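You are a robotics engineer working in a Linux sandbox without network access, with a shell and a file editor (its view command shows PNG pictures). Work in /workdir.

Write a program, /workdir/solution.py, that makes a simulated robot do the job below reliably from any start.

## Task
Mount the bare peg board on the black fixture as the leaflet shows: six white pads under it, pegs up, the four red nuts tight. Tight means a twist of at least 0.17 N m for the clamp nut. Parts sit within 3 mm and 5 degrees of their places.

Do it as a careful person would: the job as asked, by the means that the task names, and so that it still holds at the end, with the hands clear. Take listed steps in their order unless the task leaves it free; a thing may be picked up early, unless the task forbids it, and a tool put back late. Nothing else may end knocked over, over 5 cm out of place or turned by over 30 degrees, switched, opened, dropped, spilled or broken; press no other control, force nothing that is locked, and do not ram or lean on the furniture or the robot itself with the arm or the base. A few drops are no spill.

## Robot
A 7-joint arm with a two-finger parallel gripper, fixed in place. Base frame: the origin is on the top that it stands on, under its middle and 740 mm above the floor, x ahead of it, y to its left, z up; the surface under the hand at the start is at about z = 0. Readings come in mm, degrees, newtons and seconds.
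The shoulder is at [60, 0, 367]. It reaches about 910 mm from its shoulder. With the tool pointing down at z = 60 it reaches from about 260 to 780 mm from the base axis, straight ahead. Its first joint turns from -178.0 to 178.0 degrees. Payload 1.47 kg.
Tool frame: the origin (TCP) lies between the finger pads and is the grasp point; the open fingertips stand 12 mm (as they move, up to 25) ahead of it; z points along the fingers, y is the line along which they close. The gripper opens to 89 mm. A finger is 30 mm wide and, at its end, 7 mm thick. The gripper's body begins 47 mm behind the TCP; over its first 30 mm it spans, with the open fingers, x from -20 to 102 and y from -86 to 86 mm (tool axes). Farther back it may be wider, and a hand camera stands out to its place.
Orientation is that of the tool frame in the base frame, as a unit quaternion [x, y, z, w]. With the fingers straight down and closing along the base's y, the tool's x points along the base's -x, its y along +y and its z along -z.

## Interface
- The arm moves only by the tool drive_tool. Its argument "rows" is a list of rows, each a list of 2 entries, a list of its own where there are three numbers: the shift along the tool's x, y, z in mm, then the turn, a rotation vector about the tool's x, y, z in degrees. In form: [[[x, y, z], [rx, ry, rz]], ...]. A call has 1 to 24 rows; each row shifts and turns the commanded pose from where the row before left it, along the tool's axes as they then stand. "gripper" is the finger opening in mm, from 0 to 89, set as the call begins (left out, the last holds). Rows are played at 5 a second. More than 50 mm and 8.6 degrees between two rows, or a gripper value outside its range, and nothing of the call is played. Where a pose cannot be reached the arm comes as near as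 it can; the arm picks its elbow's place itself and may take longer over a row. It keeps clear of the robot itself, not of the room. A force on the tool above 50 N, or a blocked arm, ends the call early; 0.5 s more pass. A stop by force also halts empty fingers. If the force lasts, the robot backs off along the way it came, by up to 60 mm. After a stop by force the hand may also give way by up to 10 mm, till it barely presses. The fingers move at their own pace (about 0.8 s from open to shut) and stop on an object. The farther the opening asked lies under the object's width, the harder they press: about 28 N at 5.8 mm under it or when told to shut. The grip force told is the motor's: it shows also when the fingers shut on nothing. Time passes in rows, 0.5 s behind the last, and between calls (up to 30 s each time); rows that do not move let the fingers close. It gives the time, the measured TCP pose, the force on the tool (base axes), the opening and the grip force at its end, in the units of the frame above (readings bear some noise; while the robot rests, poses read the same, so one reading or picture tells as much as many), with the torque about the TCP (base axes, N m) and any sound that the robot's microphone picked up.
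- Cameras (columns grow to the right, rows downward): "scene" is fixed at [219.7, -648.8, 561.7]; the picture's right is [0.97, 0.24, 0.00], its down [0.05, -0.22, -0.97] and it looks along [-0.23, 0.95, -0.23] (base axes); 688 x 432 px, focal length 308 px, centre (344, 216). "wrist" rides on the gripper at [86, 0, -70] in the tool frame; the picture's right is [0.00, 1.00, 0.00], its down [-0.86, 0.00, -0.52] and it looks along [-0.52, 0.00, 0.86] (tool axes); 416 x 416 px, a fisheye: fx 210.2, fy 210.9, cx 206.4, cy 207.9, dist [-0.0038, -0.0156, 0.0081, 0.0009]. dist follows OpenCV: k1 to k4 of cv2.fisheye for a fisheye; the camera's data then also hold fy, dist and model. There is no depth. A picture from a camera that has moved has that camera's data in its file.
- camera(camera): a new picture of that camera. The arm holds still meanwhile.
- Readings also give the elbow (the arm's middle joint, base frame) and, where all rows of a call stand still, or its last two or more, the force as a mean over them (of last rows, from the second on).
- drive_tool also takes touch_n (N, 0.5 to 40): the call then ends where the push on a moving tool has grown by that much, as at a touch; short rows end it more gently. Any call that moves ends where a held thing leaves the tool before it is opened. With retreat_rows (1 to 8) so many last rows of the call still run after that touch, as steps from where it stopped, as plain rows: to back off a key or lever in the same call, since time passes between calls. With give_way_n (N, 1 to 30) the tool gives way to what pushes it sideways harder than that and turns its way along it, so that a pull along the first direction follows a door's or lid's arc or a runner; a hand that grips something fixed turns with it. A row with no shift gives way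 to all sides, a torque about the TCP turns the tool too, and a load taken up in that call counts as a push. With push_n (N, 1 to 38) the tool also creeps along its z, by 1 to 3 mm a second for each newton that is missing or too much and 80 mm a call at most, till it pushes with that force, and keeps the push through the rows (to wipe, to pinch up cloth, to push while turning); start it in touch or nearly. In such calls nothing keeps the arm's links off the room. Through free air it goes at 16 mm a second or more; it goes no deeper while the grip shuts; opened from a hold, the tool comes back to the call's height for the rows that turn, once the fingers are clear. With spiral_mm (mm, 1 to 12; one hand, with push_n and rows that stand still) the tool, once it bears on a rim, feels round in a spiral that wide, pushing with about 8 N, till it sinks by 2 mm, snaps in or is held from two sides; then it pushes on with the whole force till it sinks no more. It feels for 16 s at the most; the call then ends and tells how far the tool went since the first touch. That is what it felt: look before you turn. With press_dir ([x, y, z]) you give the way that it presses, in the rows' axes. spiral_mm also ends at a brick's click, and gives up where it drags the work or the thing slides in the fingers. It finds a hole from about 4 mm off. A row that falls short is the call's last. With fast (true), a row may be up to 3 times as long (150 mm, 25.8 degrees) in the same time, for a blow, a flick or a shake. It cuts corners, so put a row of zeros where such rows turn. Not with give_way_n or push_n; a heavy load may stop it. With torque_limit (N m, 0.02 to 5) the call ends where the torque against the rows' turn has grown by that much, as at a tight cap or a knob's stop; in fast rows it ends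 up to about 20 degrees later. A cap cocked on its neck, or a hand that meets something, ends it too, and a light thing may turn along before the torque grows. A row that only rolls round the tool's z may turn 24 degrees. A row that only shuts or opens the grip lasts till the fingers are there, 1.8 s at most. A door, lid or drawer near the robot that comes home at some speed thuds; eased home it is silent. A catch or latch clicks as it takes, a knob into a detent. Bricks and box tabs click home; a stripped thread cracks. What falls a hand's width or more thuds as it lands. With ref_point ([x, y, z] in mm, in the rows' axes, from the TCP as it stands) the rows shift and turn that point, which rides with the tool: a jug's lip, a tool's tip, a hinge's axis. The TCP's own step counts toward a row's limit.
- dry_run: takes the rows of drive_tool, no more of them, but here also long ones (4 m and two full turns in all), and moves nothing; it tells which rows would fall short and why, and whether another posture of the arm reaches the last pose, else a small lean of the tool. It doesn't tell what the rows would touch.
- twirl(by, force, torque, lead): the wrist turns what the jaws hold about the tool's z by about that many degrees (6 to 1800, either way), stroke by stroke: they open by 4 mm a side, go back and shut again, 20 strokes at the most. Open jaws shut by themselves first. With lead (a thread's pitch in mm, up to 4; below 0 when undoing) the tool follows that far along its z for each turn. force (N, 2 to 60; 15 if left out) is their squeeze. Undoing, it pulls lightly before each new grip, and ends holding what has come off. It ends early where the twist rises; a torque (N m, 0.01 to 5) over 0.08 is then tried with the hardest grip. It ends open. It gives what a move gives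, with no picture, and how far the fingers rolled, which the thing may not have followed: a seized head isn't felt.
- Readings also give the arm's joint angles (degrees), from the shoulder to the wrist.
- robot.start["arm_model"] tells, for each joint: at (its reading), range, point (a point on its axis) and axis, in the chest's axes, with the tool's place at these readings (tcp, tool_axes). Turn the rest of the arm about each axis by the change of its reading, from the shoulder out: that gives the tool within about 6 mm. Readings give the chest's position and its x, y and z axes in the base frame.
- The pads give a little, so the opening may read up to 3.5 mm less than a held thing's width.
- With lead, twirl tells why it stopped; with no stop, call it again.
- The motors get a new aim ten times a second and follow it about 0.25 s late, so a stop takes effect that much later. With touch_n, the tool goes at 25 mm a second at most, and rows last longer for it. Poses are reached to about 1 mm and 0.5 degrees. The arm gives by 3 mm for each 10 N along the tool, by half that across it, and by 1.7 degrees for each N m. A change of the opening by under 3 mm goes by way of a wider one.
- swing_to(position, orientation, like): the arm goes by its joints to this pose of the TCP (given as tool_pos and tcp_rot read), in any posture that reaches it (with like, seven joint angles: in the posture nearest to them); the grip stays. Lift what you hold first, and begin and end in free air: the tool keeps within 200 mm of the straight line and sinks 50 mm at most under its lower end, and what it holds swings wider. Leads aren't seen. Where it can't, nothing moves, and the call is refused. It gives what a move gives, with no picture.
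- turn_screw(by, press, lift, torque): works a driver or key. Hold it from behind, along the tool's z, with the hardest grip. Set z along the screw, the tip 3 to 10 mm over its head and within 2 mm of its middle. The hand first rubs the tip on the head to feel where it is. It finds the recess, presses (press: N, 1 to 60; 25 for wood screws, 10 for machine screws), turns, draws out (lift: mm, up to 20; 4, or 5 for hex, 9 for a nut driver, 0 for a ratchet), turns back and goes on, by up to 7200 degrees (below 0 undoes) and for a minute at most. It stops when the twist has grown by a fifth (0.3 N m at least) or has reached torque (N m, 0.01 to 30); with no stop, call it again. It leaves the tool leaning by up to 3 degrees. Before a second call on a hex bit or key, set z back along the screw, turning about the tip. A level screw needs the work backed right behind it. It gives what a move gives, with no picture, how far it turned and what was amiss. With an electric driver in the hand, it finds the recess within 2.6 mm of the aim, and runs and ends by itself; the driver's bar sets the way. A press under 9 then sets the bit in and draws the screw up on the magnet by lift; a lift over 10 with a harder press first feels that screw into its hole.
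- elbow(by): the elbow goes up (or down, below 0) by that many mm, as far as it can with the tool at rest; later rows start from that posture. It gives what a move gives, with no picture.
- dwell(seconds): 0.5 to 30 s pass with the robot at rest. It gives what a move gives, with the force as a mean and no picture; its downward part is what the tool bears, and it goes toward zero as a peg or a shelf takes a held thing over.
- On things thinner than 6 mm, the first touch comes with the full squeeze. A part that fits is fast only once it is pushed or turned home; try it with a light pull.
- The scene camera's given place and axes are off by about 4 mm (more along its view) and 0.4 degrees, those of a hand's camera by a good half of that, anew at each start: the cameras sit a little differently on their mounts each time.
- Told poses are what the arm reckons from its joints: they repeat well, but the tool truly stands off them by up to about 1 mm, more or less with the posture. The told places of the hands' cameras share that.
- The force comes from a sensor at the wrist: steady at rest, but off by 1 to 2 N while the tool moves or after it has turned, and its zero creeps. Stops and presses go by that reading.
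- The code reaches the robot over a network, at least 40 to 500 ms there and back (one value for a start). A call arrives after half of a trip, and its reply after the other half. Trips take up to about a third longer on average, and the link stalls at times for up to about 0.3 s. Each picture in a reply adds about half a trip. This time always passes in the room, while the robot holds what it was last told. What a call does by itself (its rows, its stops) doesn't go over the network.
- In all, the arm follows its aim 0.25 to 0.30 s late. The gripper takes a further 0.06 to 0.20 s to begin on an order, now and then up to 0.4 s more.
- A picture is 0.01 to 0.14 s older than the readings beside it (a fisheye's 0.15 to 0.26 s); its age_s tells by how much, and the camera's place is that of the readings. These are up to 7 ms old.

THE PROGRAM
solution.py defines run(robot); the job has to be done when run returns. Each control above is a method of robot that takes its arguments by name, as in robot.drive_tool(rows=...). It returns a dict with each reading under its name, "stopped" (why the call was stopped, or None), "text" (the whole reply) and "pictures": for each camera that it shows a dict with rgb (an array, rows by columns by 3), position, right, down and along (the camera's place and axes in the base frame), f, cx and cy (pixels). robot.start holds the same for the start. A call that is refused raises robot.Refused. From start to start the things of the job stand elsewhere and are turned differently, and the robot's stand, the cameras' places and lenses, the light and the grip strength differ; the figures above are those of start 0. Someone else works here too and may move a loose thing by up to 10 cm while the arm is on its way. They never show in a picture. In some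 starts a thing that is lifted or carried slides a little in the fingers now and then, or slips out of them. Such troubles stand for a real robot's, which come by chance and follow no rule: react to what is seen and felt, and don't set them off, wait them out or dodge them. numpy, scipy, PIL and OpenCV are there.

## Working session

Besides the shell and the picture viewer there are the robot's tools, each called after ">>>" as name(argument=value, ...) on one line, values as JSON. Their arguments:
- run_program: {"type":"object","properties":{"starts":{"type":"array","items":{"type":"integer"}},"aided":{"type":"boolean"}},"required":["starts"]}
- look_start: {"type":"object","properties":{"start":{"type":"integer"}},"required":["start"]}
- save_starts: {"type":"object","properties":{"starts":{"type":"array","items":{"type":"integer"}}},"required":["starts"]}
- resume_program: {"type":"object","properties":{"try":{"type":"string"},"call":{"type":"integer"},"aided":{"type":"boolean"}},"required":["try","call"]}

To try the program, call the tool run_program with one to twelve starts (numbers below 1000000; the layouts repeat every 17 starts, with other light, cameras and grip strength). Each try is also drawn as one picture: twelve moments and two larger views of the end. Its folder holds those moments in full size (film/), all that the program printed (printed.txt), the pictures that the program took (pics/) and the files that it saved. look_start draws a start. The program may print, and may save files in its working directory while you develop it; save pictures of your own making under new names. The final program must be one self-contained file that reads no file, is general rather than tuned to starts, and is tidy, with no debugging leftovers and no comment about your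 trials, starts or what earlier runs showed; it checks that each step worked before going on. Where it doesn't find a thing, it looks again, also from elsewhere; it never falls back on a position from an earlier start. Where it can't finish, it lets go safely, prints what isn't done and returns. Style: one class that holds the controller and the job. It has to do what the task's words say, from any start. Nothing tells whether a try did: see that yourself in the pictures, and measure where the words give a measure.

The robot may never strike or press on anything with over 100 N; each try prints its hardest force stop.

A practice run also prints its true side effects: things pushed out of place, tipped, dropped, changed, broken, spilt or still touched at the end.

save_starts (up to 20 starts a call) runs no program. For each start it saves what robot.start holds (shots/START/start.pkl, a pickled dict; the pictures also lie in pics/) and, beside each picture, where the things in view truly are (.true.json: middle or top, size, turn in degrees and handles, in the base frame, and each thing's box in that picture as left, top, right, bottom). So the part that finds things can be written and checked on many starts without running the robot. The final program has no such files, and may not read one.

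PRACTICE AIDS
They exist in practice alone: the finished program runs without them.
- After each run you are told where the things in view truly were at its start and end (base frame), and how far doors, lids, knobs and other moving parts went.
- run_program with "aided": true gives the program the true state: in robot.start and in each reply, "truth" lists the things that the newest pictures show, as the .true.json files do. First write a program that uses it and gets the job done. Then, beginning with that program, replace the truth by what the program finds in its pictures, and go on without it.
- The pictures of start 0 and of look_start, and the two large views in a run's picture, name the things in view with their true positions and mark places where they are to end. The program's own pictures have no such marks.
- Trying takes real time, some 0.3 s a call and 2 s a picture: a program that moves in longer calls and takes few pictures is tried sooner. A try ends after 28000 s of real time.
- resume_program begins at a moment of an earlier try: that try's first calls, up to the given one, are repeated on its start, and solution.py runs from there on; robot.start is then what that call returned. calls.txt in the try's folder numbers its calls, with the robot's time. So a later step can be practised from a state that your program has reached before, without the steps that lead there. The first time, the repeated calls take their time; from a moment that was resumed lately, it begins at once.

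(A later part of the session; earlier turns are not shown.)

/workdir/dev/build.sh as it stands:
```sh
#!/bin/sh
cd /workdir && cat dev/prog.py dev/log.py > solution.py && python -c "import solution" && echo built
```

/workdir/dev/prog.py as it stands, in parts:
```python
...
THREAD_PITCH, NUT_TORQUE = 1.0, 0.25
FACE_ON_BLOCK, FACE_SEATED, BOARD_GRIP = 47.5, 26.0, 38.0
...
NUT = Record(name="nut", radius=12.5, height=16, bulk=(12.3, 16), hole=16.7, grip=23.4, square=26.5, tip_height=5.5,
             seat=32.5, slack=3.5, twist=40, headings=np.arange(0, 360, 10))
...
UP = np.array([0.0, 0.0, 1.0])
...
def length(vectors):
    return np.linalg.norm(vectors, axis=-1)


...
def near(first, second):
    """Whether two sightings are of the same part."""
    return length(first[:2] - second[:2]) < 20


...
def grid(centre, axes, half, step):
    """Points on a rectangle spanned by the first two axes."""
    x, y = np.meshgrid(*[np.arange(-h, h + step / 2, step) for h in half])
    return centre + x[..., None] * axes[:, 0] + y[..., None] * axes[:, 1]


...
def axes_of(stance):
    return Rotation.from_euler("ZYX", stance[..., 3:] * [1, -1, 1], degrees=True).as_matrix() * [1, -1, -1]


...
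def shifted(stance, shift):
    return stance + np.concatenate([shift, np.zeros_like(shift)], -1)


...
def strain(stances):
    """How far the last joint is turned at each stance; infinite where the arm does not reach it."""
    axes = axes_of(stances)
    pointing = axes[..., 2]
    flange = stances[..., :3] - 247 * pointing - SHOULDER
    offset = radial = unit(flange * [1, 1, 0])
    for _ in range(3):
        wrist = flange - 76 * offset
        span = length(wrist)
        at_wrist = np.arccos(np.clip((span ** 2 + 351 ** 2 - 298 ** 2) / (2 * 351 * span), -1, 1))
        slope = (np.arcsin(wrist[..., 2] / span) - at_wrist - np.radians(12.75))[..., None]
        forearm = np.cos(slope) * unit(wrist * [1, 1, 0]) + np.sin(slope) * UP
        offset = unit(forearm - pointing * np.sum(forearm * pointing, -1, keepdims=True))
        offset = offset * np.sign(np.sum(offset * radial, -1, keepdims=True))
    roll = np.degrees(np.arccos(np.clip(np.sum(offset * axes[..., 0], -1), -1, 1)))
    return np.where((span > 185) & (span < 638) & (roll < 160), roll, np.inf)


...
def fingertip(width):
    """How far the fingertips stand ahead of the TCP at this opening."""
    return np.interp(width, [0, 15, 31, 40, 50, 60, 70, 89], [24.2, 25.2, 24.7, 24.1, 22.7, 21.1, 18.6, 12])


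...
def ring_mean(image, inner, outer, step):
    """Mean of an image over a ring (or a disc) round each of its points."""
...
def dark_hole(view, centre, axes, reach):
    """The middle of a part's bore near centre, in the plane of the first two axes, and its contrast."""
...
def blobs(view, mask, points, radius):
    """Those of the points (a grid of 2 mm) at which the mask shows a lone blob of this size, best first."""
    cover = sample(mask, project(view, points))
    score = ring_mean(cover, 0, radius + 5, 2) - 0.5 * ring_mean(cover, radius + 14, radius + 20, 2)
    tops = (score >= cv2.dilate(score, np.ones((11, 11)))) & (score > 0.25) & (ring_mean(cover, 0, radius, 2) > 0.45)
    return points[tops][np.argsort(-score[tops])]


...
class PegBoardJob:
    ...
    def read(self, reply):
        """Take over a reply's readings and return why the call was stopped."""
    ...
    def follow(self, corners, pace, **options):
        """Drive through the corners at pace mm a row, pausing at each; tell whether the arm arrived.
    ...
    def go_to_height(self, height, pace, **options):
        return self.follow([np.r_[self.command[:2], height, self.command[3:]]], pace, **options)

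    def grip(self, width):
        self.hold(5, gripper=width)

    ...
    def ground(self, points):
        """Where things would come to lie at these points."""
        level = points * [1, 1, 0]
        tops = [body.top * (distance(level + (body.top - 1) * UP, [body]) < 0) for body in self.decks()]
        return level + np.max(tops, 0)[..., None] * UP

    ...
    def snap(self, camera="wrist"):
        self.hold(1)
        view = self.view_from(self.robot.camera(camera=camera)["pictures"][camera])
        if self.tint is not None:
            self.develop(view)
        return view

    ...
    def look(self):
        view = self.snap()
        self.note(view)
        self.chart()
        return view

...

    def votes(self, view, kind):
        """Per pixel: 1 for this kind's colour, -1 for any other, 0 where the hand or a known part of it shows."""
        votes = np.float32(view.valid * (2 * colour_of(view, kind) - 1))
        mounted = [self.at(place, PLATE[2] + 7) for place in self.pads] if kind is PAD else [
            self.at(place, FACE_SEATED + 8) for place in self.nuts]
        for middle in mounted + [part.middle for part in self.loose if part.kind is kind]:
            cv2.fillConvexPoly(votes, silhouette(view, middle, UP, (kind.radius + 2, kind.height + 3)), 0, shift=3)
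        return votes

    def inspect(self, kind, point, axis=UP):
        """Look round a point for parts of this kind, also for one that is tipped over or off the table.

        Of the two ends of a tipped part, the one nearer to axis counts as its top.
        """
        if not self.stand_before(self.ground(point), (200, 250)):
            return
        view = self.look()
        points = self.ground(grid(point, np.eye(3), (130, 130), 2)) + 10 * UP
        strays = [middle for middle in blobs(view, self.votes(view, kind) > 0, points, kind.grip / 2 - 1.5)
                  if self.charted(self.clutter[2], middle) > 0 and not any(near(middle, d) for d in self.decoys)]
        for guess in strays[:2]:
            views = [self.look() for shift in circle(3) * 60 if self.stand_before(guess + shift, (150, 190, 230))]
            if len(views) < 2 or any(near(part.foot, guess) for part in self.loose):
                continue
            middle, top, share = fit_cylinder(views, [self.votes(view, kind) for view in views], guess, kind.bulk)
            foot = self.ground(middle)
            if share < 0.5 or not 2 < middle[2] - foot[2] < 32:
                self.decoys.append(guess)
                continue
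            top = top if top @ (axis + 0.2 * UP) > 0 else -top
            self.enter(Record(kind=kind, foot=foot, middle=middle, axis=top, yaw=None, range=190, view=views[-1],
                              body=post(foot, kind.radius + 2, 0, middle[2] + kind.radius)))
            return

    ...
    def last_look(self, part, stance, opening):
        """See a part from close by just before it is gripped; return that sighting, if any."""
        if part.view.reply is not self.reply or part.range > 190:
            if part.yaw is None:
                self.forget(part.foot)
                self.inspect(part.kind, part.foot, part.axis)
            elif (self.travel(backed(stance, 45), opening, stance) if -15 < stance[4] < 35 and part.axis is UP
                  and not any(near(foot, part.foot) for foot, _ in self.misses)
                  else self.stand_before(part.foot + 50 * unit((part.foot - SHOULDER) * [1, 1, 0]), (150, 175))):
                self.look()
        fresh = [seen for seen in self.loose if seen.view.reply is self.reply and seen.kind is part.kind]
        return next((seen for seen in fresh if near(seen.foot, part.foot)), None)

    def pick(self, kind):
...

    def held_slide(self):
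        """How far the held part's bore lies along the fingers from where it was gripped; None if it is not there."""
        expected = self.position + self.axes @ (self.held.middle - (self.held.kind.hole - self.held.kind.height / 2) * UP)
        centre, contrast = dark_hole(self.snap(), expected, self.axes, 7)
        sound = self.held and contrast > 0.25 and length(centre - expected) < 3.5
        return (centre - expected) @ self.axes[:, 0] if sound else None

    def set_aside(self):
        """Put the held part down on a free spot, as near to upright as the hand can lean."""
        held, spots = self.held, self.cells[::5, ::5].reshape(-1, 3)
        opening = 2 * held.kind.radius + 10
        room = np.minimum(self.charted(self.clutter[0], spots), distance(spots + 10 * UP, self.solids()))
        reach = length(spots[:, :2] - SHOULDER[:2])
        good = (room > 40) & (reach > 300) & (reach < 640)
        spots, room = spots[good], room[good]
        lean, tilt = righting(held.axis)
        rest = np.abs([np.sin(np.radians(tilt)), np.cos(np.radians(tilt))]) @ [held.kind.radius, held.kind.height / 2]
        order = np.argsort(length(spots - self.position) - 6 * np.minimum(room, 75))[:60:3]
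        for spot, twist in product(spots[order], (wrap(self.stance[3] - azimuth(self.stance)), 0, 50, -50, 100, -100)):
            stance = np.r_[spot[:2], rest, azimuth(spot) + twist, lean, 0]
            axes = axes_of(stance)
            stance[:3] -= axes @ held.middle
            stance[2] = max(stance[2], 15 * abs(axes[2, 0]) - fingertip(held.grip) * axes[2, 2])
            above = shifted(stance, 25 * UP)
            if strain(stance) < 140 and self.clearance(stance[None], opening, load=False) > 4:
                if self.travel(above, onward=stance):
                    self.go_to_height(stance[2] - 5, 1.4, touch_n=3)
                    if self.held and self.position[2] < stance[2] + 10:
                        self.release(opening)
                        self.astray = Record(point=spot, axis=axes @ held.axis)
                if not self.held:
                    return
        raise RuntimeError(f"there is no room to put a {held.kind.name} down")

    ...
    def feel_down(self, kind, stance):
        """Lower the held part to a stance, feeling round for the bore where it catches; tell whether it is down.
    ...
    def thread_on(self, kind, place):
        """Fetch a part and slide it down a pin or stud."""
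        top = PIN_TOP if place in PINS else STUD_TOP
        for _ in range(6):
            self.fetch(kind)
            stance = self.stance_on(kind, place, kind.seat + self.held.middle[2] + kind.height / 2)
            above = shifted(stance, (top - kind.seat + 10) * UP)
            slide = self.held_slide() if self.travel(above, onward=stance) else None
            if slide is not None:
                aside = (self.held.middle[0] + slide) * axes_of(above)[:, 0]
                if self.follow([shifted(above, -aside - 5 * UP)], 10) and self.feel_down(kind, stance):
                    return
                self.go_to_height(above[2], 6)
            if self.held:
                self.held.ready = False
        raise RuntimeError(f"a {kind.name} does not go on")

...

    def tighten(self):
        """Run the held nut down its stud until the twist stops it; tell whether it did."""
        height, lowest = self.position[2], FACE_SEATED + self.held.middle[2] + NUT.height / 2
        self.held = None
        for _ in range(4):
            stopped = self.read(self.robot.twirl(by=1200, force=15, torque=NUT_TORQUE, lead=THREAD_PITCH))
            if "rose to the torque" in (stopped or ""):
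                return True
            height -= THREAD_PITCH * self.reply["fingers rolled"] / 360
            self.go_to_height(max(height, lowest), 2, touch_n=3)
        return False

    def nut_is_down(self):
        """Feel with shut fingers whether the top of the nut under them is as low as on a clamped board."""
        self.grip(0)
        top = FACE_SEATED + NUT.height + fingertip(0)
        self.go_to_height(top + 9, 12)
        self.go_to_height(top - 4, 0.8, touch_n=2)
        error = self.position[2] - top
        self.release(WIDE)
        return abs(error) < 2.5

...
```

```bash
cd /workdir; python - <<'EOF'
s=open('dev/prog.py').read()
def rep(old,new):
    global s
    assert s.count(old)==1,(s.count(old),old); s=s.replace(old,new)
rep("(span > 185) & (span < 638)","(span > 155) & (span < 638)")
rep('''    score = ring_mean(cover, 0, radius + 5, 2) - 0.5 * ring_mean(cover, radius + 14, radius + 20, 2)
    tops = (score >= cv2.dilate(score, np.ones((11, 11)))) & (score > 0.25) & (ring_mean(cover, 0, radius, 2) > 0.45)
''','''    around = ring_mean(cover, radius + 14, radius + 20, 2)
    score = ring_mean(cover, 0, radius + 5, 2) - 0.5 * around
    tops = (score >= cv2.dilate(score, np.ones((11, 11)))) & (score > 0.25)
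    tops &= (ring_mean(cover, 0, radius, 2) > 0.45) & (around < 0.3)
''')
rep('''        view = self.look()
        points = self.ground(grid(point''','''        view = self.look()
        if self.in_view(kind, point):
            return
        points = self.ground(grid(point''')
rep('''        fresh = [seen for seen in self.loose if seen.view.reply is self.reply and seen.kind is part.kind]
        return next((seen for seen in fresh if near(seen.foot, part.foot)), None)
''','''        return self.in_view(part.kind, part.foot)
''')
rep('''    def votes(self, view, kind):
''','''    def in_view(self, kind, point):
        """The part near a point that the camera has seen from where it stands now, if any."""
        fresh = [part for part in self.loose if part.kind is kind and part.view.reply is self.reply]
        return next((part for part in fresh if near(part.foot, point)), None)

    def votes(self, view, kind):
''')
old=s[s.index('    def held_slide(self):'):s.index('    def set_aside(self):')]
rep(old,'''    def held_slide(self):
        """How far the held part has slid toward the fingertips, judged by its bore; None if that is too far."""
        kind = self.held.kind
        expected = self.position + self.axes @ (self.held.middle - (kind.hole - kind.height / 2) * UP)
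        centre, contrast = dark_hole(self.snap(), expected, self.axes, 7)
        sound = self.held and contrast > 0.25 and length(centre - expected) < 3.5
        return (centre - expected) @ self.axes[:, 0] if sound else None

''')
rep('''                aside = (self.held.middle[0] + slide) * axes_of(above)[:, 0]
                if self.follow([shifted(above, -aside - 5 * UP)], 10) and self.feel_down(kind, stance):
                    return
''','''                if self.go_to_height(above[2] + slide - 4, 10) and self.feel_down(kind, shifted(stance, slide * UP)):
                    return
''')
rep('''            above = shifted(stance, (top - kind.seat + 10) * UP)
''','''            stance = shifted(stance, -self.held.middle[0] * axes_of(stance)[:, 0])
            above = shifted(stance, (top - kind.seat + 10) * UP)
''')
old=s[s.index('    def tighten(self):'):s.index('    def nut_is_down(self):')]
rep(old,'''    def tighten(self):
        """Run the held nut down its stud, the fingertips clear of the pegs; tell whether the twist stopped it."""
        self.held, bottom = None, NUT.seat
        self.grip(NUT.grip + 10)
        for _ in range(4):
            self.go_to_height(max(bottom, FACE_SEATED) + 7 + fingertip(NUT.grip), 2, touch_n=3)
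            stopped = self.read(self.robot.twirl(by=1200, force=15, torque=NUT_TORQUE, lead=THREAD_PITCH))
            if "rose to the torque" in (stopped or ""):
                return True
            bottom -= THREAD_PITCH * self.reply["fingers rolled"] / 360
        return False

''')
open('dev/prog.py','w').write(s)
EOF
sed -n '/def thread_on/,/# The steps/p' dev/prog.py; sh dev/build.sh
```

```text
    def thread_on(self, kind, place):
        """Fetch a part and slide it down a pin or stud."""
        top = PIN_TOP if place in PINS else STUD_TOP
        for _ in range(6):
            self.fetch(kind)
            stance = self.stance_on(kind, place, kind.seat + self.held.middle[2] + kind.height / 2)
            stance = shifted(stance, -self.held.middle[0] * axes_of(stance)[:, 0])
            above = shifted(stance, (top - kind.seat + 10) * UP)
            slide = self.held_slide() if self.travel(above, onward=stance) else None
            if slide is not None:
                if self.go_to_height(above[2] + slide - 4, 10) and self.feel_down(kind, shifted(stance, slide * UP)):
                    return
                self.go_to_height(above[2], 6)
            if self.held:
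                self.held.ready = False
        raise RuntimeError(f"a {kind.name} does not go on")

    # The steps of the leaflet
built
```

>>> run_program(starts=[13,17,21,22,25,26], aided=true)

```text
start 13: the program ran to its end; ended at 274 s after 173 calls; force stops 0; side effects: none; picture: runs/020_start13/film.png
truly, at the start (base frame, mm): spacer pad middle [292.0, 125.0, 7.0], turned -20.0 degrees; spacer pad middle [237.0, 15.0, 7.0], turned 165.0 degrees; spacer pad middle [457.0, 273.0, 7.0], turned -83.0 degrees; spacer pad middle [335.0, 199.0, 7.0], turned -172.0 degrees; spacer pad middle [526.0, 154.0, 7.0], turned 28.0 degrees; spacer pad middle [444.0, -132.0, 7.0], turned 0.0 degrees; bare peg board middle [216.0, -194.0, 47.0], turned -135.0 degrees; clamp nut middle [357.0, -171.0, 8.0], turned -111.0 degrees; clamp nut middle [587.0, 133.0, 8.0], turned -116.0 degrees; clamp nut middle [252.0, -275.0, 8.0], turned 146.0 degrees; clamp nut middle [173.0, -274.0, 8.0], turned 105.0 degrees; brown led block middle [633.0, 329.0, 13.0], turned -135.0 degrees
truly, at the end (base frame, mm): spacer pad middle [430.0, 20.0, 19.0], turned -15.0 degrees; spacer pad middle [311.0, -20.0, 19.0], turned 165.0 degrees; spacer pad middle [390.0, -99.0, 19.0], turned -135.0 degrees; spacer pad middle [391.0, -20.0, 19.0], turned 165.0 degrees; spacer pad middle [430.0, 99.0, 19.0], turned 45.0 degrees; spacer pad middle [509.0, 20.0, 19.0], turned -136.0 degrees; bare peg board middle [216.0, -194.0, 47.0], turned -135.0 degrees; clamp nut middle [357.0, -171.0, 8.0], turned -111.0 degrees; clamp nut middle [587.0, 133.0, 8.0], turned -116.0 degrees; clamp nut middle [252.0, -275.0, 8.0], turned 146.0 degrees; clamp nut middle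 [173.0, -274.0, 8.0], turned 105.0 degrees; fixture leaflet middle [598.0, -181.0, 133.0], turned -136.0 degrees
, -10]   
>thread_on pad (84, -56)
>pick pad
    #150 drive 20 {'gripper': 45.0} t=239.1 p=[443.2, -132.4, 71.3] w=44.5 g=0.1 F=[0.2, -0.8, -2.4] j=[-59, 27, 34, 139, -39, 23, -130]   
    #152 camera
<look view n(586,133) p(443,-132) n(357,-171)
    #154 drive 2 {'gripper': 45.0} t=241.4 p=[443.0, -132.4, 71.3] w=44.5 g=0.0 F=[0.2, -1.0, -2.3] j=[-59, 27, 34, 139, -39, 23, -130]   
>close_on pad@[ 443.4 -132.2    0. ] [ 443.4 -132.2   26.7  139.2    0.     0. ] 45.0
    #155 drive 16 {'touch_n': 5} t=245.2 p=[442.9, -132.5, 26.9] w=44.5 g=0.2 F=[0.2, -0.2, 0.2] j=[-52, 34, 25, 136, -48, 18, -123]   
    #156 drive 5 {'gripper': 0} t=247.2 p=[442.9, -132.5, 27.0] w=30.7 g=23.8 F=[-0.1, -0.2, 0.3] j=[-52, 34, 25, 136, -48, 18, -123]   
<close_on True 
    #158 drive 23  t=252.4 p=[508.3, 19.2, 75.9] w=30.7 g=23.6 F=[-0.3, 1.4, 2.3] j=[-10, 26, 11, 133, -12, 23, -3]   
    #160 camera
<held_slide 0.2 
    #161 drive 2  t=254.3 p=[508.7, 19.4, 72.1] w=30.7 g=23.8 F=[-0.4, 1.0, 2.3] j=[-10, 26, 11, 132, -13, 22, -3]   
>feel_down pad [508.8  19.4  39.2 375.    0.    0. ]
    #162 drive 24 {'touch_n': 6} t=256.5 p=[509.1, 19.5, 64.7] w=30.7 g=23.8 F=[-0.7, 0.5, -0.2] j=[-10, 28, 10, 132, -13, 21, -3] stopped in row 8: the force on the tool changed by as much as was asked; the commanded pos  
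    #163 drive 3 {'push_n': 8, 'spiral_mm': 4} t=263.1 p=[507.8, 20.0, 39.0] w=30.7 g=23.8 F=[0.1, 0.1, 0.8] j=[-7, 32, 8, 132, -15, 17, -1] stopped in row 3: it sank and bears again, or is held from two sides; the commanded pose i  
<feel_down True 
    #164 drive 5 {'gripper': 43.0} t=265.1 p=[507.9, 20.1, 38.9] w=43.2 g=0.0 F=[0.4, 0.5, -0.2] j=[-7, 32, 8, 132, -15, 17, -1]   
    #165 drive 4  t=266.5 p=[507.8, 20.1, 74.2] w=43.2 g=0.2 F=[0.3, 0.1, 0.1] j=[-9, 26, 10, 133, -13, 22, -3]   
    #167 drive 6 {'gripper': 89} t=268.5 p=[336.6, 0.5, 127.4] w=88.3 g=0.0 F=[0.1, 0.5, 0.1] j=[-8, -12, 14, 176, 18, 6, -12]   
    #169 camera
<look view n(586,133) n(357,-171)
<pad_sits True 
<pad_sits True 
<pad_sits True 
<pad_sits True 
<pad_sits True 
<pad_sits True 
>recheck_board
    #171 drive 16 {'gripper': 89} t=273.5 p=[188.2, -160.8, 168.1] w=88.3 g=0.0 F=[-0.3, 0.3, -0.6] j=[-53, -35, 2, 176, 2, 44, -1]   
    #173 camera
<locate_board True board [ 215.1 -194.3   47.2] [45.  -0.  -0.3] 0.96
<recheck_board view 
>grip_board board [409.6  -0.4  26. ] [45.  0.  0.] 0.00
Not done: the board, the four nuts, the last check (the board is out of reach).
>leave
real seconds 372

start 17: the program ran to its end; ended at 1342 s after 1211 calls; force stops 14, the hardest at 72 N; side effects: mounted board leaflet on the floor; lamp circuit leaflet was pushed out of place; picture: runs/020_start17/film.png
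truly, at the start (base frame, mm): spacer pad middle [263.0, 390.0, 7.0], turned 59.0 degrees; spacer pad middle [311.0, 146.0, 7.0], turned 0.0 degrees; spacer pad middle [381.0, 102.0, 7.0], turned 65.0 degrees; spacer pad middle [155.0, 313.0, 7.0], turned -146.0 degrees; spacer pad middle [191.0, 151.0, 7.0], turned 157.0 degrees; spacer pad middle [226.0, 315.0, 7.0], turned -106.0 degrees; bare peg board middle [735.0, 240.0, 47.0], turned 0.0 degrees; clamp nut middle [324.0, 279.0, 8.0], turned -112.0 degrees; clamp nut middle [471.0, 10.0, 8.0], turned 145.0 degrees; clamp nut middle [622.0, 183.0, 8.0], turned 1.0 degrees; clamp nut middle [575.0, 46.0, 8.0], turned 15.0 degrees; fixture leaflet middle [564.0, 505.0, 133.0], turned 4.0 degrees
truly, at the end (base frame, mm): spacer pad middle [376.0, 184.0, 19.0], turned 0.0 degrees; spacer pad middle [488.0, 240.0, 19.0], turned 1.0 degrees; spacer pad middle [432.0, 240.0, 19.0], turned 60.0 degrees; spacer pad middle [377.0, 296.0, 19.0], turned 180.0 degrees; spacer pad middle [241.0, 244.0, 7.0], turned -137.0 degrees; spacer pad middle [544.0, 295.0, 19.0], turned -120.0 degrees; bare peg board middle [730.0, 240.0, 47.0], turned -1.0 degrees; clamp nut middle [324.0, 279.0, 8.0], turned -112.0 degrees; clamp nut middle [471.0, 10.0, 8.0], turned 145.0 degrees; clamp nut middle [622.0, 183.0, 8.0], turned 1.0 degrees; clamp nut middle [575.0, 46.0, 8.0], turned 15.0 degrees; brown led block middle [70.0, 165.0, 13.0], turned 0.0 degrees
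truly, parts that move: light switch rocker turns from -7 (shut) to 7 (open) degrees: 7 at the start, 7 to 7 on the way, 7 at the end
1 F=[0.3, 2.7, -2.5] j=[7, 4, 43, 168, -71, 13, 138]   
    #1192 camera pad[230.0, 242.0, 15.0] yaw -166.0 TILT 90
<look view n(471,9) p(20,357) p(367,-210 AXIS[ 0. -0. 10.] z8) n(575,45) n(622,182) n(324,278)
  fit_cylinder [226.4 236.   10. ] -> [229.8 241.8  15.4] [ 20. -98.   6.] 0.72
>pick pad
    #1194 drive 24 {'gripper': 50} t=1307.0 p=[278.0, 165.5, 85.2] w=50.2 g=0.0 F=[0.5, 2.8, -1.1] j=[-62, 54, 47, 146, -163, -13, 49]   
    #1195 drive 6 {'gripper': 50} t=1308.8 p=[240.4, 190.1, 57.1] w=50.2 g=0.1 F=[0.2, 2.4, -0.6] j=[-54, 65, 36, 140, -157, -17, 28]   
>close_on pad@[229.8 241.8   0. ] [233.5 223.9  29.  101.7  52.    0. ] 50
    #1196 drive 16 {'touch_n': 5} t=1312.6 p=[233.9, 224.1, 28.6] w=50.2 g=0.1 F=[0.1, -0.1, 0.1] j=[-50, 74, 35, 138, -156, -10, 26]   
    #1197 drive 5 {'gripper': 0} t=1314.6 p=[233.9, 224.0, 28.5] w=35.6 g=27.7 F=[0.0, -0.1, -0.1] j=[-50, 74, 35, 138, -156, -10, 26]   
<close_on True 
>set_aside
    #1199 drive 19  t=1319.4 p=[237.5, 256.3, 54.2] w=35.6 g=28.2 F=[-0.5, -1.6, -1.1] j=[108, 72, -56, 103, -143, -62, 114]   
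    #1200 drive 23 {'touch_n': 3} t=1324.1 p=[238.1, 256.4, 28.9] w=35.6 g=28.3 F=[0.0, 0.2, 0.0] j=[107, 76, -54, 101, -141, -61, 114] stopped in row 21: the force on the tool changed by as much as was asked; the commanded po  
    #1201 drive 5 {'gripper': 46} t=1325.9 p=[238.1, 256.4, 28.9] w=45.5 g=0.0 F=[0.2, 0.3, -0.5] j=[107, 76, -54, 101, -141, -61, 114]   
    #1202 drive 4  t=1327.3 p=[233.0, 275.7, 57.8] w=45.5 g=0.1 F=[0.3, -0.2, -0.2] j=[108, 74, -56, 99, -142, -66, 116]   
>inspect pad [240.4 244.    0. ] [-0.  0.  1.]
    #1204 drive 8 {'gripper': 89} t=1329.7 p=[268.7, 177.8, 116.2] w=88.8 g=0.1 F=[0.7, 0.7, 0.4] j=[66, 19, -46, 146, -130, -31, 42]   
    #1206 camera
<look view n(471,9) p(20,357) p(367,-210 AXIS[ 0. -0. 10.] z8) n(575,45) n(622,182) n(324,278) p(240,244)
Not done: the six pads, the board, the four nuts, the last check (no pad could be gripped).
>leave
>unwind
    #1207 drive 14  t=1334.7 p=[459.8, 239.0, 200.6] w=88.8 g=0.1 F=[0.5, 1.8, -0.9] j=[71, 56, -70, 93, -125, -71, 139]   
    #1208 drive 5  t=1336.3 p=[459.9, 239.2, 345.9] w=88.8 g=0.0 F=[1.1, 1.7, -0.9] j=[70, 50, -78, 78, -132, -89, 146]   
    #1209 swing 0  t=1340.2 p=[397.7, 202.4, 345.2] w=88.8 g=0.0 F=[0.7, 2.0, -0.6] j=[30, -23, 0, 139, 0, 54, 0]   
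    #1211 drive 5 {'gripper': 89} t=1341.8 p=[460.1, 240.1, 199.8] w=88.8 g=0.1 F=[0.5, 1.4, -0.7] j=[30, 10, 1, 128, 0, 42, 0]   
real seconds 1440

start 21: the program ran to its end; ended at 1081 s after 324 calls; force stops 0; side effects: none; picture: runs/020_start21/film.png
truly, at the start (base frame, mm): spacer pad middle [142.0, -170.0, 7.0], turned -48.0 degrees; spacer pad middle [77.0, -292.0, 7.0], turned -158.0 degrees; spacer pad middle [55.0, -195.0, 7.0], turned 85.0 degrees; spacer pad middle [361.0, -316.0, 7.0], turned -166.0 degrees; spacer pad middle [364.0, -496.0, 7.0], turned -110.0 degrees; spacer pad middle [363.0, -120.0, 7.0], turned -167.0 degrees; bare peg board middle [240.0, -685.0, 47.0], turned -90.0 degrees; clamp nut middle [319.0, -202.0, 8.0], turned -19.0 degrees; clamp nut middle [232.0, -193.0, 8.0], turned 159.0 degrees; clamp nut middle [375.0, -173.0, 8.0], turned -96.0 degrees; clamp nut middle [56.0, -459.0, 8.0], turned 43.0 degrees; black resistor block middle [375.0, 35.0, 12.0], turned -90.0 degrees; four-stud bridge middle [285.0, -20.0, 12.0], turned -90.0 degrees; fixture leaflet middle [525.0, -440.0, 133.0], turned -90.0 degrees; three-stud bridge middle [270.0, 35.0, 12.0], turned -90.0 degrees; yellow lamp block middle [275.0, 90.0, 23.0], turned -90.0 degrees
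truly, at the end (base frame, mm): spacer pad middle [185.0, -494.0, 19.0], turned -30.0 degrees; spacer pad middle [240.0, -382.0, 19.0], turned -150.0 degrees; spacer pad middle [296.0, -325.0, 19.0], turned 90.0 degrees; spacer pad middle [184.0, -325.0, 19.0], turned -30.0 degrees; spacer pad middle [297.0, -494.0, 19.0], turned 29.0 degrees; spacer pad middle [241.0, -438.0, 19.0], turned 150.0 degrees; bare peg board middle [241.0, -409.0, 26.0], turned -90.0 degrees; clamp nut middle [184.0, -494.0, 34.0], turned -38.0 degrees; clamp nut middle [184.0, -326.0, 34.0], turned 154.0 degrees; clamp nut middle [296.0, -326.0, 34.0], turned -94.0 degrees; clamp nut middle [296.0, -494.0, 34.0], turned 101.0 degrees; fixture leaflet middle [525.0, -440.0, 133.0], turned -90.0 degrees; four-stud bridge middle [285.0, -20.0, 12.0], turned -90.0 degrees; brown led block middle [165.0, -20.0, 13.0], turned -90.0 degrees
1, -0.1] j=[-45, 22, -7, 142, 10, 16, -52]   
    #307 twirl 0 {'by': 1200, 'force': 15, 'torque': 0.25, 'lead': 1.0} t=974.7 p=[296.1, -326.1, 61.6] w=35.1 g=0.0 F=[-0.4, -1.3, -1.0] j=[4, 38, -51, 137, 63, 34, 161]  1150.0 
    #308 drive 2 {'touch_n': 3} t=975.9 p=[296.2, -325.9, 60.3] w=35.1 g=0.0 F=[0.0, 0.0, 0.1] j=[3, 39, -51, 136, 63, 34, 161]   
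    #309 twirl 0 {'by': 1200, 'force': 15, 'torque': 0.25, 'lead': 1.0} t=1035.2 p=[296.0, -326.4, 57.3] w=35.1 g=0.1 F=[0.1, 0.2, 0.2] j=[3, 39, -50, 137, 64, 32, 161]  900.0 
    #310 drive 2 {'touch_n': 3} t=1036.3 p=[296.2, -326.4, 58.3] w=35.1 g=0.0 F=[0.1, 0.0, 0.0] j=[3, 39, -50, 137, 64, 32, 162]   
    #311 twirl 0 {'by': 1200, 'force': 15, 'torque': 0.25, 'lead': 1.0} t=1060.7 p=[296.4, -325.6, 58.1] w=35.1 g=0.0 F=[0.2, 0.7, 0.4] j=[-13, 30, -35, 139, 49, 23, 71] the twist at the wrist rose to the torque asked for 122.0 
<tighten True 
    #312 drive 5 {'gripper': 37.4} t=1062.3 p=[296.4, -325.6, 58.1] w=37.7 g=0.0 F=[0.3, 0.8, 0.5] j=[-13, 30, -35, 139, 49, 23, 71]   
    #313 drive 4  t=1063.8 p=[296.6, -325.4, 93.4] w=37.7 g=0.0 F=[0.2, 0.7, 0.5] j=[-6, 24, -43, 141, 40, 26, 77]   
>nut_is_down
    #314 drive 5 {'gripper': 0} t=1065.8 p=[296.7, -325.4, 93.4] w=0.0 g=22.4 F=[0.2, 0.6, 0.4] j=[-6, 24, -43, 141, 40, 26, 77]   
    #315 drive 3  t=1067.1 p=[296.2, -325.5, 74.6] w=0.0 g=22.6 F=[0.3, 0.6, 0.3] j=[-10, 27, -39, 140, 45, 24, 74]   
    #316 drive 18 {'touch_n': 2} t=1070.2 p=[296.3, -325.7, 67.0] w=0.0 g=22.8 F=[-0.3, 0.2, 0.6] j=[-11, 28, -37, 139, 46, 24, 72] stopped in row 13: the force on the tool changed by as much as was asked; the commanded po  
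    #317 drive 5 {'gripper': 89} t=1072.9 p=[296.2, -325.2, 66.5] w=88.4 g=0.1 F=[-0.1, 0.0, -0.1] j=[-11, 28, -37, 139, 47, 24, 72]   
    #318 drive 4  t=1074.3 p=[295.2, -325.2, 101.6] w=88.4 g=0.1 F=[0.0, -0.1, 0.2] j=[-4, 22, -45, 142, 38, 27, 79]   
<nut_is_down True 
>recheck_board
    #320 drive 15 {'gripper': 89} t=1078.2 p=[212.2, -343.4, 132.2] w=88.4 g=0.1 F=[0.0, 0.5, 0.5] j=[-22, 4, -42, 157, 12, 10, -9]   
    #322 camera
<locate_board True board [ 241.2 -409.1   26.2] [-89.9   0.   -0. ] 0.94
<recheck_board view 
<fit_plate plate [ 239.9 -410.6   12. ] 89.94 mount [-0.8 -0.5  1.5] [-0.  2. -2.] 
<board_sits True 
The board is mounted and its four nuts are tight.
>leave
    #324 drive 4 {'gripper': 89} t=1081.3 p=[241.3, -409.4, 200.1] w=88.4 g=0.1 F=[-0.1, 0.5, 0.6] j=[-23, 9, -44, 132, 10, 42, -7]   
real seconds 1140

start 22: the program ran to its end; ended at 1038 s after 297 calls; force stops 0; side effects: none; picture: runs/020_start22/film.png
truly, at the start (base frame, mm): spacer pad middle [346.0, 168.0, 7.0], turned 129.0 degrees; spacer pad middle [242.0, 143.0, 7.0], turned 32.0 degrees; spacer pad middle [166.0, 247.0, 7.0], turned 129.0 degrees; spacer pad middle [239.0, 376.0, 7.0], turned 77.0 degrees; spacer pad middle [481.0, 112.0, 7.0], turned -27.0 degrees; spacer pad middle [240.0, 226.0, 7.0], turned -126.0 degrees; bare peg board middle [685.0, 290.0, 47.0], turned 0.0 degrees; clamp nut middle [308.0, 419.0, 8.0], turned -129.0 degrees; clamp nut middle [610.0, 431.0, 8.0], turned 11.0 degrees; clamp nut middle [425.0, 398.0, 8.0], turned -29.0 degrees; clamp nut middle [571.0, 309.0, 8.0], turned -24.0 degrees
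truly, at the end (base frame, mm): spacer pad middle [326.0, 346.0, 19.0], turned 61.0 degrees; spacer pad middle [326.0, 234.0, 19.0], turned -1.0 degrees; spacer pad middle [494.0, 234.0, 19.0], turned 115.0 degrees; spacer pad middle [382.0, 290.0, 19.0], turned 61.0 degrees; spacer pad middle [438.0, 290.0, 19.0], turned -2.0 degrees; spacer pad middle [494.0, 346.0, 19.0], turned -118.0 degrees; bare peg board middle [409.0, 291.0, 26.0], turned 0.0 degrees; clamp nut middle [326.0, 346.0, 34.0], turned -103.0 degrees; clamp nut middle [326.0, 234.0, 34.0], turned 38.0 degrees; clamp nut middle [494.0, 234.0, 34.0], turned -63.0 degrees; clamp nut middle [494.0, 346.0, 34.0], turned 11.0 degrees; fixture leaflet middle [386.0, 571.0, 133.0], turned 0.0 degrees; four-stud bridge middle [20.0, 335.0, 12.0], turned 0.0 degrees; brown led block middle [20.0, 215.0, 13.0], turned 0.0 degrees
33.5 g=0.1 F=[0.0, -0.1, 0.1] j=[20, 33, 7, 122, -10, 26, -35]   
    #280 twirl 0 {'by': 1200, 'force': 15, 'torque': 0.25, 'lead': 1.0} t=930.6 p=[493.5, 233.7, 60.1] w=35.1 g=0.0 F=[1.6, 2.4, 1.8] j=[63, 40, -33, 120, 41, 33, 170]  1140.0 
    #281 drive 2 {'touch_n': 3} t=931.6 p=[493.6, 233.7, 61.0] w=35.1 g=0.1 F=[0.2, 0.3, -0.2] j=[63, 39, -34, 120, 41, 33, 170]   
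    #282 twirl 0 {'by': 1200, 'force': 15, 'torque': 0.25, 'lead': 1.0} t=991.2 p=[493.9, 233.7, 59.0] w=35.1 g=0.1 F=[0.2, 0.4, 0.0] j=[63, 40, -34, 120, 42, 32, 170]  900.0 
    #283 drive 2 {'touch_n': 3} t=992.2 p=[493.9, 233.7, 59.0] w=35.1 g=0.0 F=[0.0, 0.0, 0.1] j=[63, 40, -34, 120, 42, 32, 170]   
    #284 twirl 0 {'by': 1200, 'force': 15, 'torque': 0.25, 'lead': 1.0} t=1016.4 p=[494.4, 233.4, 59.3] w=35.1 g=0.1 F=[-2.0, -2.4, -1.1] j=[46, 35, -17, 121, 22, 28, 96] the twist at the wrist rose to the torque asked for 148.0 
<tighten True 
    #285 drive 5 {'gripper': 37.4} t=1018.0 p=[494.4, 233.4, 59.3] w=37.4 g=0.1 F=[-1.9, -2.4, -1.2] j=[46, 35, -17, 121, 22, 28, 96]   
    #286 drive 4  t=1019.5 p=[494.6, 233.3, 94.6] w=37.4 g=0.1 F=[-1.7, -2.4, -1.2] j=[48, 30, -20, 122, 20, 32, 98]   
>nut_is_down
    #287 drive 5 {'gripper': 0} t=1021.5 p=[494.7, 233.3, 94.5] w=0.0 g=22.4 F=[-1.6, -2.5, -1.2] j=[48, 30, -20, 122, 20, 32, 98]   
    #288 drive 3  t=1022.8 p=[494.4, 233.5, 75.0] w=0.0 g=22.4 F=[-1.7, -2.4, -1.3] j=[47, 32, -18, 122, 21, 29, 97]   
    #289 drive 18 {'touch_n': 2} t=1025.8 p=[495.2, 233.7, 67.2] w=0.0 g=23.0 F=[0.2, 0.3, 0.2] j=[47, 34, -18, 121, 22, 29, 97] stopped in row 12: the force on the tool changed by as much as was asked; the commanded po  
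    #290 drive 5 {'gripper': 89} t=1028.5 p=[494.8, 233.7, 67.6] w=88.9 g=0.1 F=[-0.2, -0.1, -0.3] j=[47, 34, -18, 121, 22, 29, 97]   
    #291 drive 4  t=1029.9 p=[495.3, 233.1, 102.4] w=88.9 g=0.1 F=[0.0, 0.3, 0.1] j=[49, 29, -20, 122, 19, 33, 99]   
<nut_is_down True 
>recheck_board
    #293 drive 20 {'gripper': 89} t=1034.7 p=[353.8, 243.2, 131.7] w=88.9 g=0.0 F=[-0.5, 0.1, 0.3] j=[40, 4, -1, 156, -1, 10, 1]   
    #295 camera
<locate_board True board [409.9 290.3  25.6] [ 0.   0.1 -0. ] 0.87
<recheck_board view 
<fit_plate plate [411.  288.5  12. ] 0.07 mount [ 1.7 -1.3  0.6] [-1. -2. -1.] 
<board_sits True 
The board is mounted and its four nuts are tight.
>leave
    #297 drive 4 {'gripper': 89} t=1038.0 p=[410.7, 289.1, 200.6] w=88.9 g=0.1 F=[-0.7, -0.4, -0.4] j=[39, 8, 0, 130, 0, 42, 0]   
real seconds 1123

start 25: the program ran to its end; ended at 1152 s after 339 calls; force stops 0; side effects: none; picture: runs/020_start25/film.png
truly, at the start (base frame, mm): spacer pad middle [155.0, 466.0, 7.0], turned 108.0 degrees; spacer pad middle [384.0, 114.0, 7.0], turned -5.0 degrees; spacer pad middle [116.0, 393.0, 7.0], turned 48.0 degrees; spacer pad middle [93.0, 262.0, 7.0], turned -156.0 degrees; spacer pad middle [452.0, 166.0, 7.0], turned 48.0 degrees; spacer pad middle [468.0, 430.0, 7.0], turned -171.0 degrees; bare peg board middle [685.0, 290.0, 47.0], turned 0.0 degrees; clamp nut middle [621.0, 360.0, 8.0], turned 4.0 degrees; clamp nut middle [522.0, 400.0, 8.0], turned 132.0 degrees; clamp nut middle [174.0, 393.0, 8.0], turned 127.0 degrees; clamp nut middle [384.0, 173.0, 8.0], turned 93.0 degrees; four-stud bridge middle [20.0, 335.0, 12.0], turned 0.0 degrees; black resistor block middle [-35.0, 425.0, 12.0], turned 0.0 degrees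; fixture leaflet middle [440.0, 575.0, 133.0], turned 0.0 degrees; three-stud bridge middle [-35.0, 320.0, 12.0], turned 0.0 degrees; brown led block middle [20.0, 215.0, 13.0], turned 0.0 degrees
truly, at the end (base frame, mm): spacer pad middle [326.0, 234.0, 19.0], turned 0.0 degrees; spacer pad middle [438.0, 290.0, 19.0], turned 0.0 degrees; spacer pad middle [326.0, 345.0, 19.0], turned 0.0 degrees; spacer pad middle [494.0, 234.0, 19.0], turned 119.0 degrees; spacer pad middle [382.0, 290.0, 19.0], turned 59.0 degrees; spacer pad middle [494.0, 346.0, 19.0], turned -119.0 degrees; bare peg board middle [410.0, 290.0, 26.0], turned 0.0 degrees; clamp nut middle [494.0, 234.0, 34.0], turned -33.0 degrees; clamp nut middle [326.0, 346.0, 34.0], turned 129.0 degrees; clamp nut middle [494.0, 346.0, 34.0], turned 116.0 degrees; clamp nut middle [326.0, 234.0, 34.0], turned 80.0 degrees; fixture leaflet middle [440.0, 575.0, 133.0], turned 0.0 degrees; four-stud bridge middle [20.0, 335.0, 12.0], turned 0.0 degrees; brown led block middle [20.0, 215.0, 13.0], turned 0.0 degrees
=32.8 g=0.0 F=[0.1, 0.0, -0.2] j=[16, 33, 12, 122, -14, 26, -32]   
    #322 twirl 0 {'by': 1200, 'force': 15, 'torque': 0.25, 'lead': 1.0} t=1040.5 p=[493.4, 233.4, 60.4] w=38.1 g=0.0 F=[-0.1, -0.1, 0.1] j=[61, 39, -32, 120, 41, 32, 170]  1140.0 
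    #323 drive 2 {'touch_n': 3} t=1041.6 p=[493.5, 233.4, 61.2] w=38.1 g=0.1 F=[0.0, 0.0, 0.2] j=[61, 38, -32, 120, 41, 32, 170]   
    #324 twirl 0 {'by': 1200, 'force': 15, 'torque': 0.25, 'lead': 1.0} t=1102.3 p=[493.8, 233.7, 59.2] w=38.1 g=0.1 F=[0.0, 0.0, 0.0] j=[62, 39, -32, 120, 41, 31, 170]  900.0 
    #325 drive 2 {'touch_n': 3} t=1103.5 p=[493.8, 233.7, 59.1] w=38.1 g=0.0 F=[0.1, 0.2, -0.1] j=[62, 39, -32, 120, 41, 31, 170]   
    #326 twirl 0 {'by': 1200, 'force': 15, 'torque': 0.25, 'lead': 1.0} t=1128.4 p=[493.9, 233.2, 58.7] w=36.4 g=0.1 F=[-0.1, 0.1, -0.1] j=[49, 35, -19, 122, 26, 27, 109] the twist at the wrist rose to the torque asked for 139.0 
<tighten True 
    #327 drive 5 {'gripper': 37.4} t=1130.2 p=[493.9, 233.2, 58.7] w=37.6 g=0.0 F=[-0.1, -0.1, -0.1] j=[49, 35, -19, 122, 26, 27, 109]   
    #328 drive 4  t=1131.7 p=[493.7, 233.3, 94.2] w=37.6 g=0.0 F=[-0.1, 0.0, -0.3] j=[51, 30, -22, 123, 22, 31, 112]   
>nut_is_down
    #329 drive 5 {'gripper': 0} t=1133.8 p=[493.7, 233.3, 94.1] w=0.0 g=22.8 F=[0.0, 0.0, -0.2] j=[51, 30, -22, 123, 22, 31, 112]   
    #330 drive 3  t=1135.2 p=[493.5, 232.5, 75.4] w=0.0 g=22.7 F=[0.1, 0.1, -0.2] j=[50, 32, -20, 122, 24, 29, 110]   
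    #331 drive 18 {'touch_n': 2} t=1138.3 p=[493.6, 232.8, 66.7] w=0.0 g=22.9 F=[0.0, 0.0, 0.3] j=[49, 34, -20, 122, 25, 28, 110] stopped in row 13: the force on the tool changed by as much as was asked; the commanded po  
    #332 drive 5 {'gripper': 89} t=1141.1 p=[494.1, 233.1, 66.7] w=88.7 g=0.0 F=[0.1, -0.1, 0.1] j=[49, 34, -20, 122, 25, 28, 110]   
    #333 drive 4  t=1142.6 p=[493.1, 232.3, 102.3] w=88.7 g=0.0 F=[0.3, 0.1, -0.1] j=[52, 29, -23, 123, 22, 32, 112]   
<nut_is_down True 
>recheck_board
    #335 drive 22 {'gripper': 89} t=1148.0 p=[354.3, 243.9, 131.8] w=88.7 g=0.0 F=[0.1, 0.0, -0.3] j=[40, 4, -1, 156, 0, 10, 0]   
    #337 camera
<locate_board True board [410.  289.8  25.8] [ 0.4  0.  -0.1] 0.89
<recheck_board view 
<fit_plate plate [410.6 288.8  12. ] 0.20 mount [3.  2.7 3.8] [1. 0. 1.] 
<board_sits True 
The board is mounted and its four nuts are tight.
>leave
    #339 drive 4 {'gripper': 89} t=1151.4 p=[410.5, 288.9, 200.2] w=88.7 g=0.0 F=[-0.1, 0.0, 0.0] j=[40, 8, 0, 131, 0, 42, 0]   
real seconds 1186

start 26: the program ran to its end; ended at 1223 s after 403 calls; force stops 0; side effects: none; picture: runs/020_start26/film.png
truly, at the start (base frame, mm): spacer pad middle [247.0, 400.0, 7.0], turned -52.0 degrees; spacer pad middle [185.0, 39.0, 7.0], turned -77.0 degrees; spacer pad middle [296.0, 151.0, 7.0], turned 114.0 degrees; spacer pad middle [481.0, 126.0, 7.0], turned 10.0 degrees; spacer pad middle [74.0, 253.0, 7.0], turned 149.0 degrees; spacer pad middle [393.0, 160.0, 7.0], turned -48.0 degrees; bare peg board middle [685.0, 290.0, 47.0], turned 0.0 degrees; clamp nut middle [190.0, 252.0, 8.0], turned 31.0 degrees; clamp nut middle [459.0, 391.0, 8.0], turned 171.0 degrees; clamp nut middle [273.0, 318.0, 8.0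], turned -123.0 degrees; clamp nut middle [489.0, 441.0, 8.0], turned -80.0 degrees; brown led block middle [20.0, 215.0, 13.0], turned 0.0 degrees; fixture leaflet middle [440.0, 575.0, 133.0], turned 0.0 degrees; four-stud bridge middle [20.0, 335.0, 12.0], turned 0.0 degrees; three-stud bridge middle [-35.0, 215.0, 12.0], turned 0.0 degrees; three-stud bridge middle [-35.0, 320.0, 12.0], turned 0.0 degrees
truly, at the end (base frame, mm): spacer pad middle [326.0, 234.0, 19.0], turned -60.0 degrees; spacer pad middle [326.0, 346.0, 19.0], turned -61.0 degrees; spacer pad middle [494.0, 346.0, 19.0], turned 120.0 degrees; spacer pad middle [438.0, 290.0, 19.0], turned 0.0 degrees; spacer pad middle [494.0, 234.0, 19.0], turned 60.0 degrees; spacer pad middle [382.0, 290.0, 19.0], turned -61.0 degrees; bare peg board middle [409.0, 290.0, 26.0], turned 0.0 degrees; clamp nut middle [494.0, 346.0, 34.0], turned 39.0 degrees; clamp nut middle [494.0, 234.0, 34.0], turned 148.0 degrees; clamp nut middle [326.0, 346.0, 34.0], turned -50.0 degrees; clamp nut middle [326.0, 234.0, 34.0], turned 7.0 degrees; fixture leaflet middle [440.0, 575.0, 133.0], turned 0.0 degrees; four-stud bridge middle [20.0, 335.0, 12.0], turned 0.0 degrees; brown led block middle [20.0, 215.0, 13.0], turned 0.0 degrees
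0.0 F=[0.1, 0.0, -0.1] j=[18, 33, 9, 122, -12, 26, -34]   
    #386 twirl 0 {'by': 1200, 'force': 15, 'torque': 0.25, 'lead': 1.0} t=1111.5 p=[494.3, 233.4, 62.6] w=37.6 g=0.0 F=[-0.4, 0.4, 0.6] j=[62, 39, -32, 120, 40, 32, 170]  1140.0 
    #387 drive 2 {'touch_n': 3} t=1112.6 p=[494.5, 233.6, 61.5] w=37.6 g=0.1 F=[-0.2, 0.1, -0.5] j=[62, 39, -32, 120, 41, 32, 170]   
    #388 twirl 0 {'by': 1200, 'force': 15, 'torque': 0.25, 'lead': 1.0} t=1173.6 p=[494.1, 233.5, 59.0] w=37.3 g=0.0 F=[0.2, -0.5, -0.6] j=[61, 39, -32, 120, 41, 32, 170]  900.0 
    #389 drive 2 {'touch_n': 3} t=1174.8 p=[494.1, 233.5, 59.0] w=37.3 g=0.1 F=[0.1, 0.1, -0.2] j=[61, 39, -32, 120, 41, 32, 170]   
    #390 twirl 0 {'by': 1200, 'force': 15, 'torque': 0.25, 'lead': 1.0} t=1199.8 p=[494.3, 233.5, 59.3] w=35.3 g=0.0 F=[-0.3, -0.2, -0.5] j=[48, 35, -19, 122, 26, 26, 109] the twist at the wrist rose to the torque asked for 138.0 
<tighten True 
    #391 drive 5 {'gripper': 37.4} t=1201.5 p=[494.3, 233.5, 59.3] w=37.6 g=0.1 F=[-0.2, -0.2, -0.5] j=[48, 35, -19, 122, 26, 26, 109]   
    #392 drive 4  t=1203.0 p=[493.7, 232.8, 94.4] w=37.6 g=0.2 F=[-0.3, 0.0, -0.5] j=[50, 30, -22, 123, 23, 30, 111]   
>nut_is_down
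    #393 drive 5 {'gripper': 0} t=1205.3 p=[493.8, 232.8, 94.4] w=0.0 g=22.1 F=[-0.5, -0.1, -0.4] j=[50, 30, -22, 123, 23, 30, 111]   
    #394 drive 3  t=1206.7 p=[493.6, 232.5, 75.3] w=0.0 g=21.7 F=[-0.7, 0.0, -0.7] j=[49, 32, -20, 123, 24, 28, 110]   
    #395 drive 18 {'touch_n': 2} t=1209.9 p=[494.0, 233.3, 66.9] w=0.0 g=21.7 F=[0.0, 0.2, 0.5] j=[49, 34, -19, 122, 25, 27, 110] stopped in row 12: the force on the tool changed by as much as was asked; the commanded po  
    #396 drive 5 {'gripper': 89} t=1212.4 p=[494.0, 233.2, 67.2] w=88.7 g=0.1 F=[0.3, 0.1, 0.2] j=[49, 34, -19, 122, 25, 27, 110]   
    #397 drive 4  t=1213.9 p=[493.9, 232.4, 102.0] w=88.7 g=0.1 F=[0.0, -0.1, 0.1] j=[51, 28, -22, 123, 22, 31, 112]   
<nut_is_down True 
>recheck_board
    #399 drive 22 {'gripper': 89} t=1219.2 p=[354.2, 244.0, 131.7] w=88.7 g=0.1 F=[0.6, 0.1, 0.0] j=[40, 4, 0, 156, 1, 10, 0]   
    #401 camera
<locate_board True board [409.2 290.4  26. ] [ 0.   0.5 -0. ] 0.97
<recheck_board view 
<fit_plate plate [410.6 288.8  12. ] 0.13 mount [ 0.7  0.5 -4. ] [-3. -0.  2.] 
<board_sits True 
The board is mounted and its four nuts are tight.
>leave
    #403 drive 4 {'gripper': 89} t=1222.7 p=[410.6, 289.1, 200.3] w=88.7 g=0.0 F=[0.0, 0.0, 0.2] j=[40, 8, 0, 130, 0, 42, 0]   
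real seconds 1250
```

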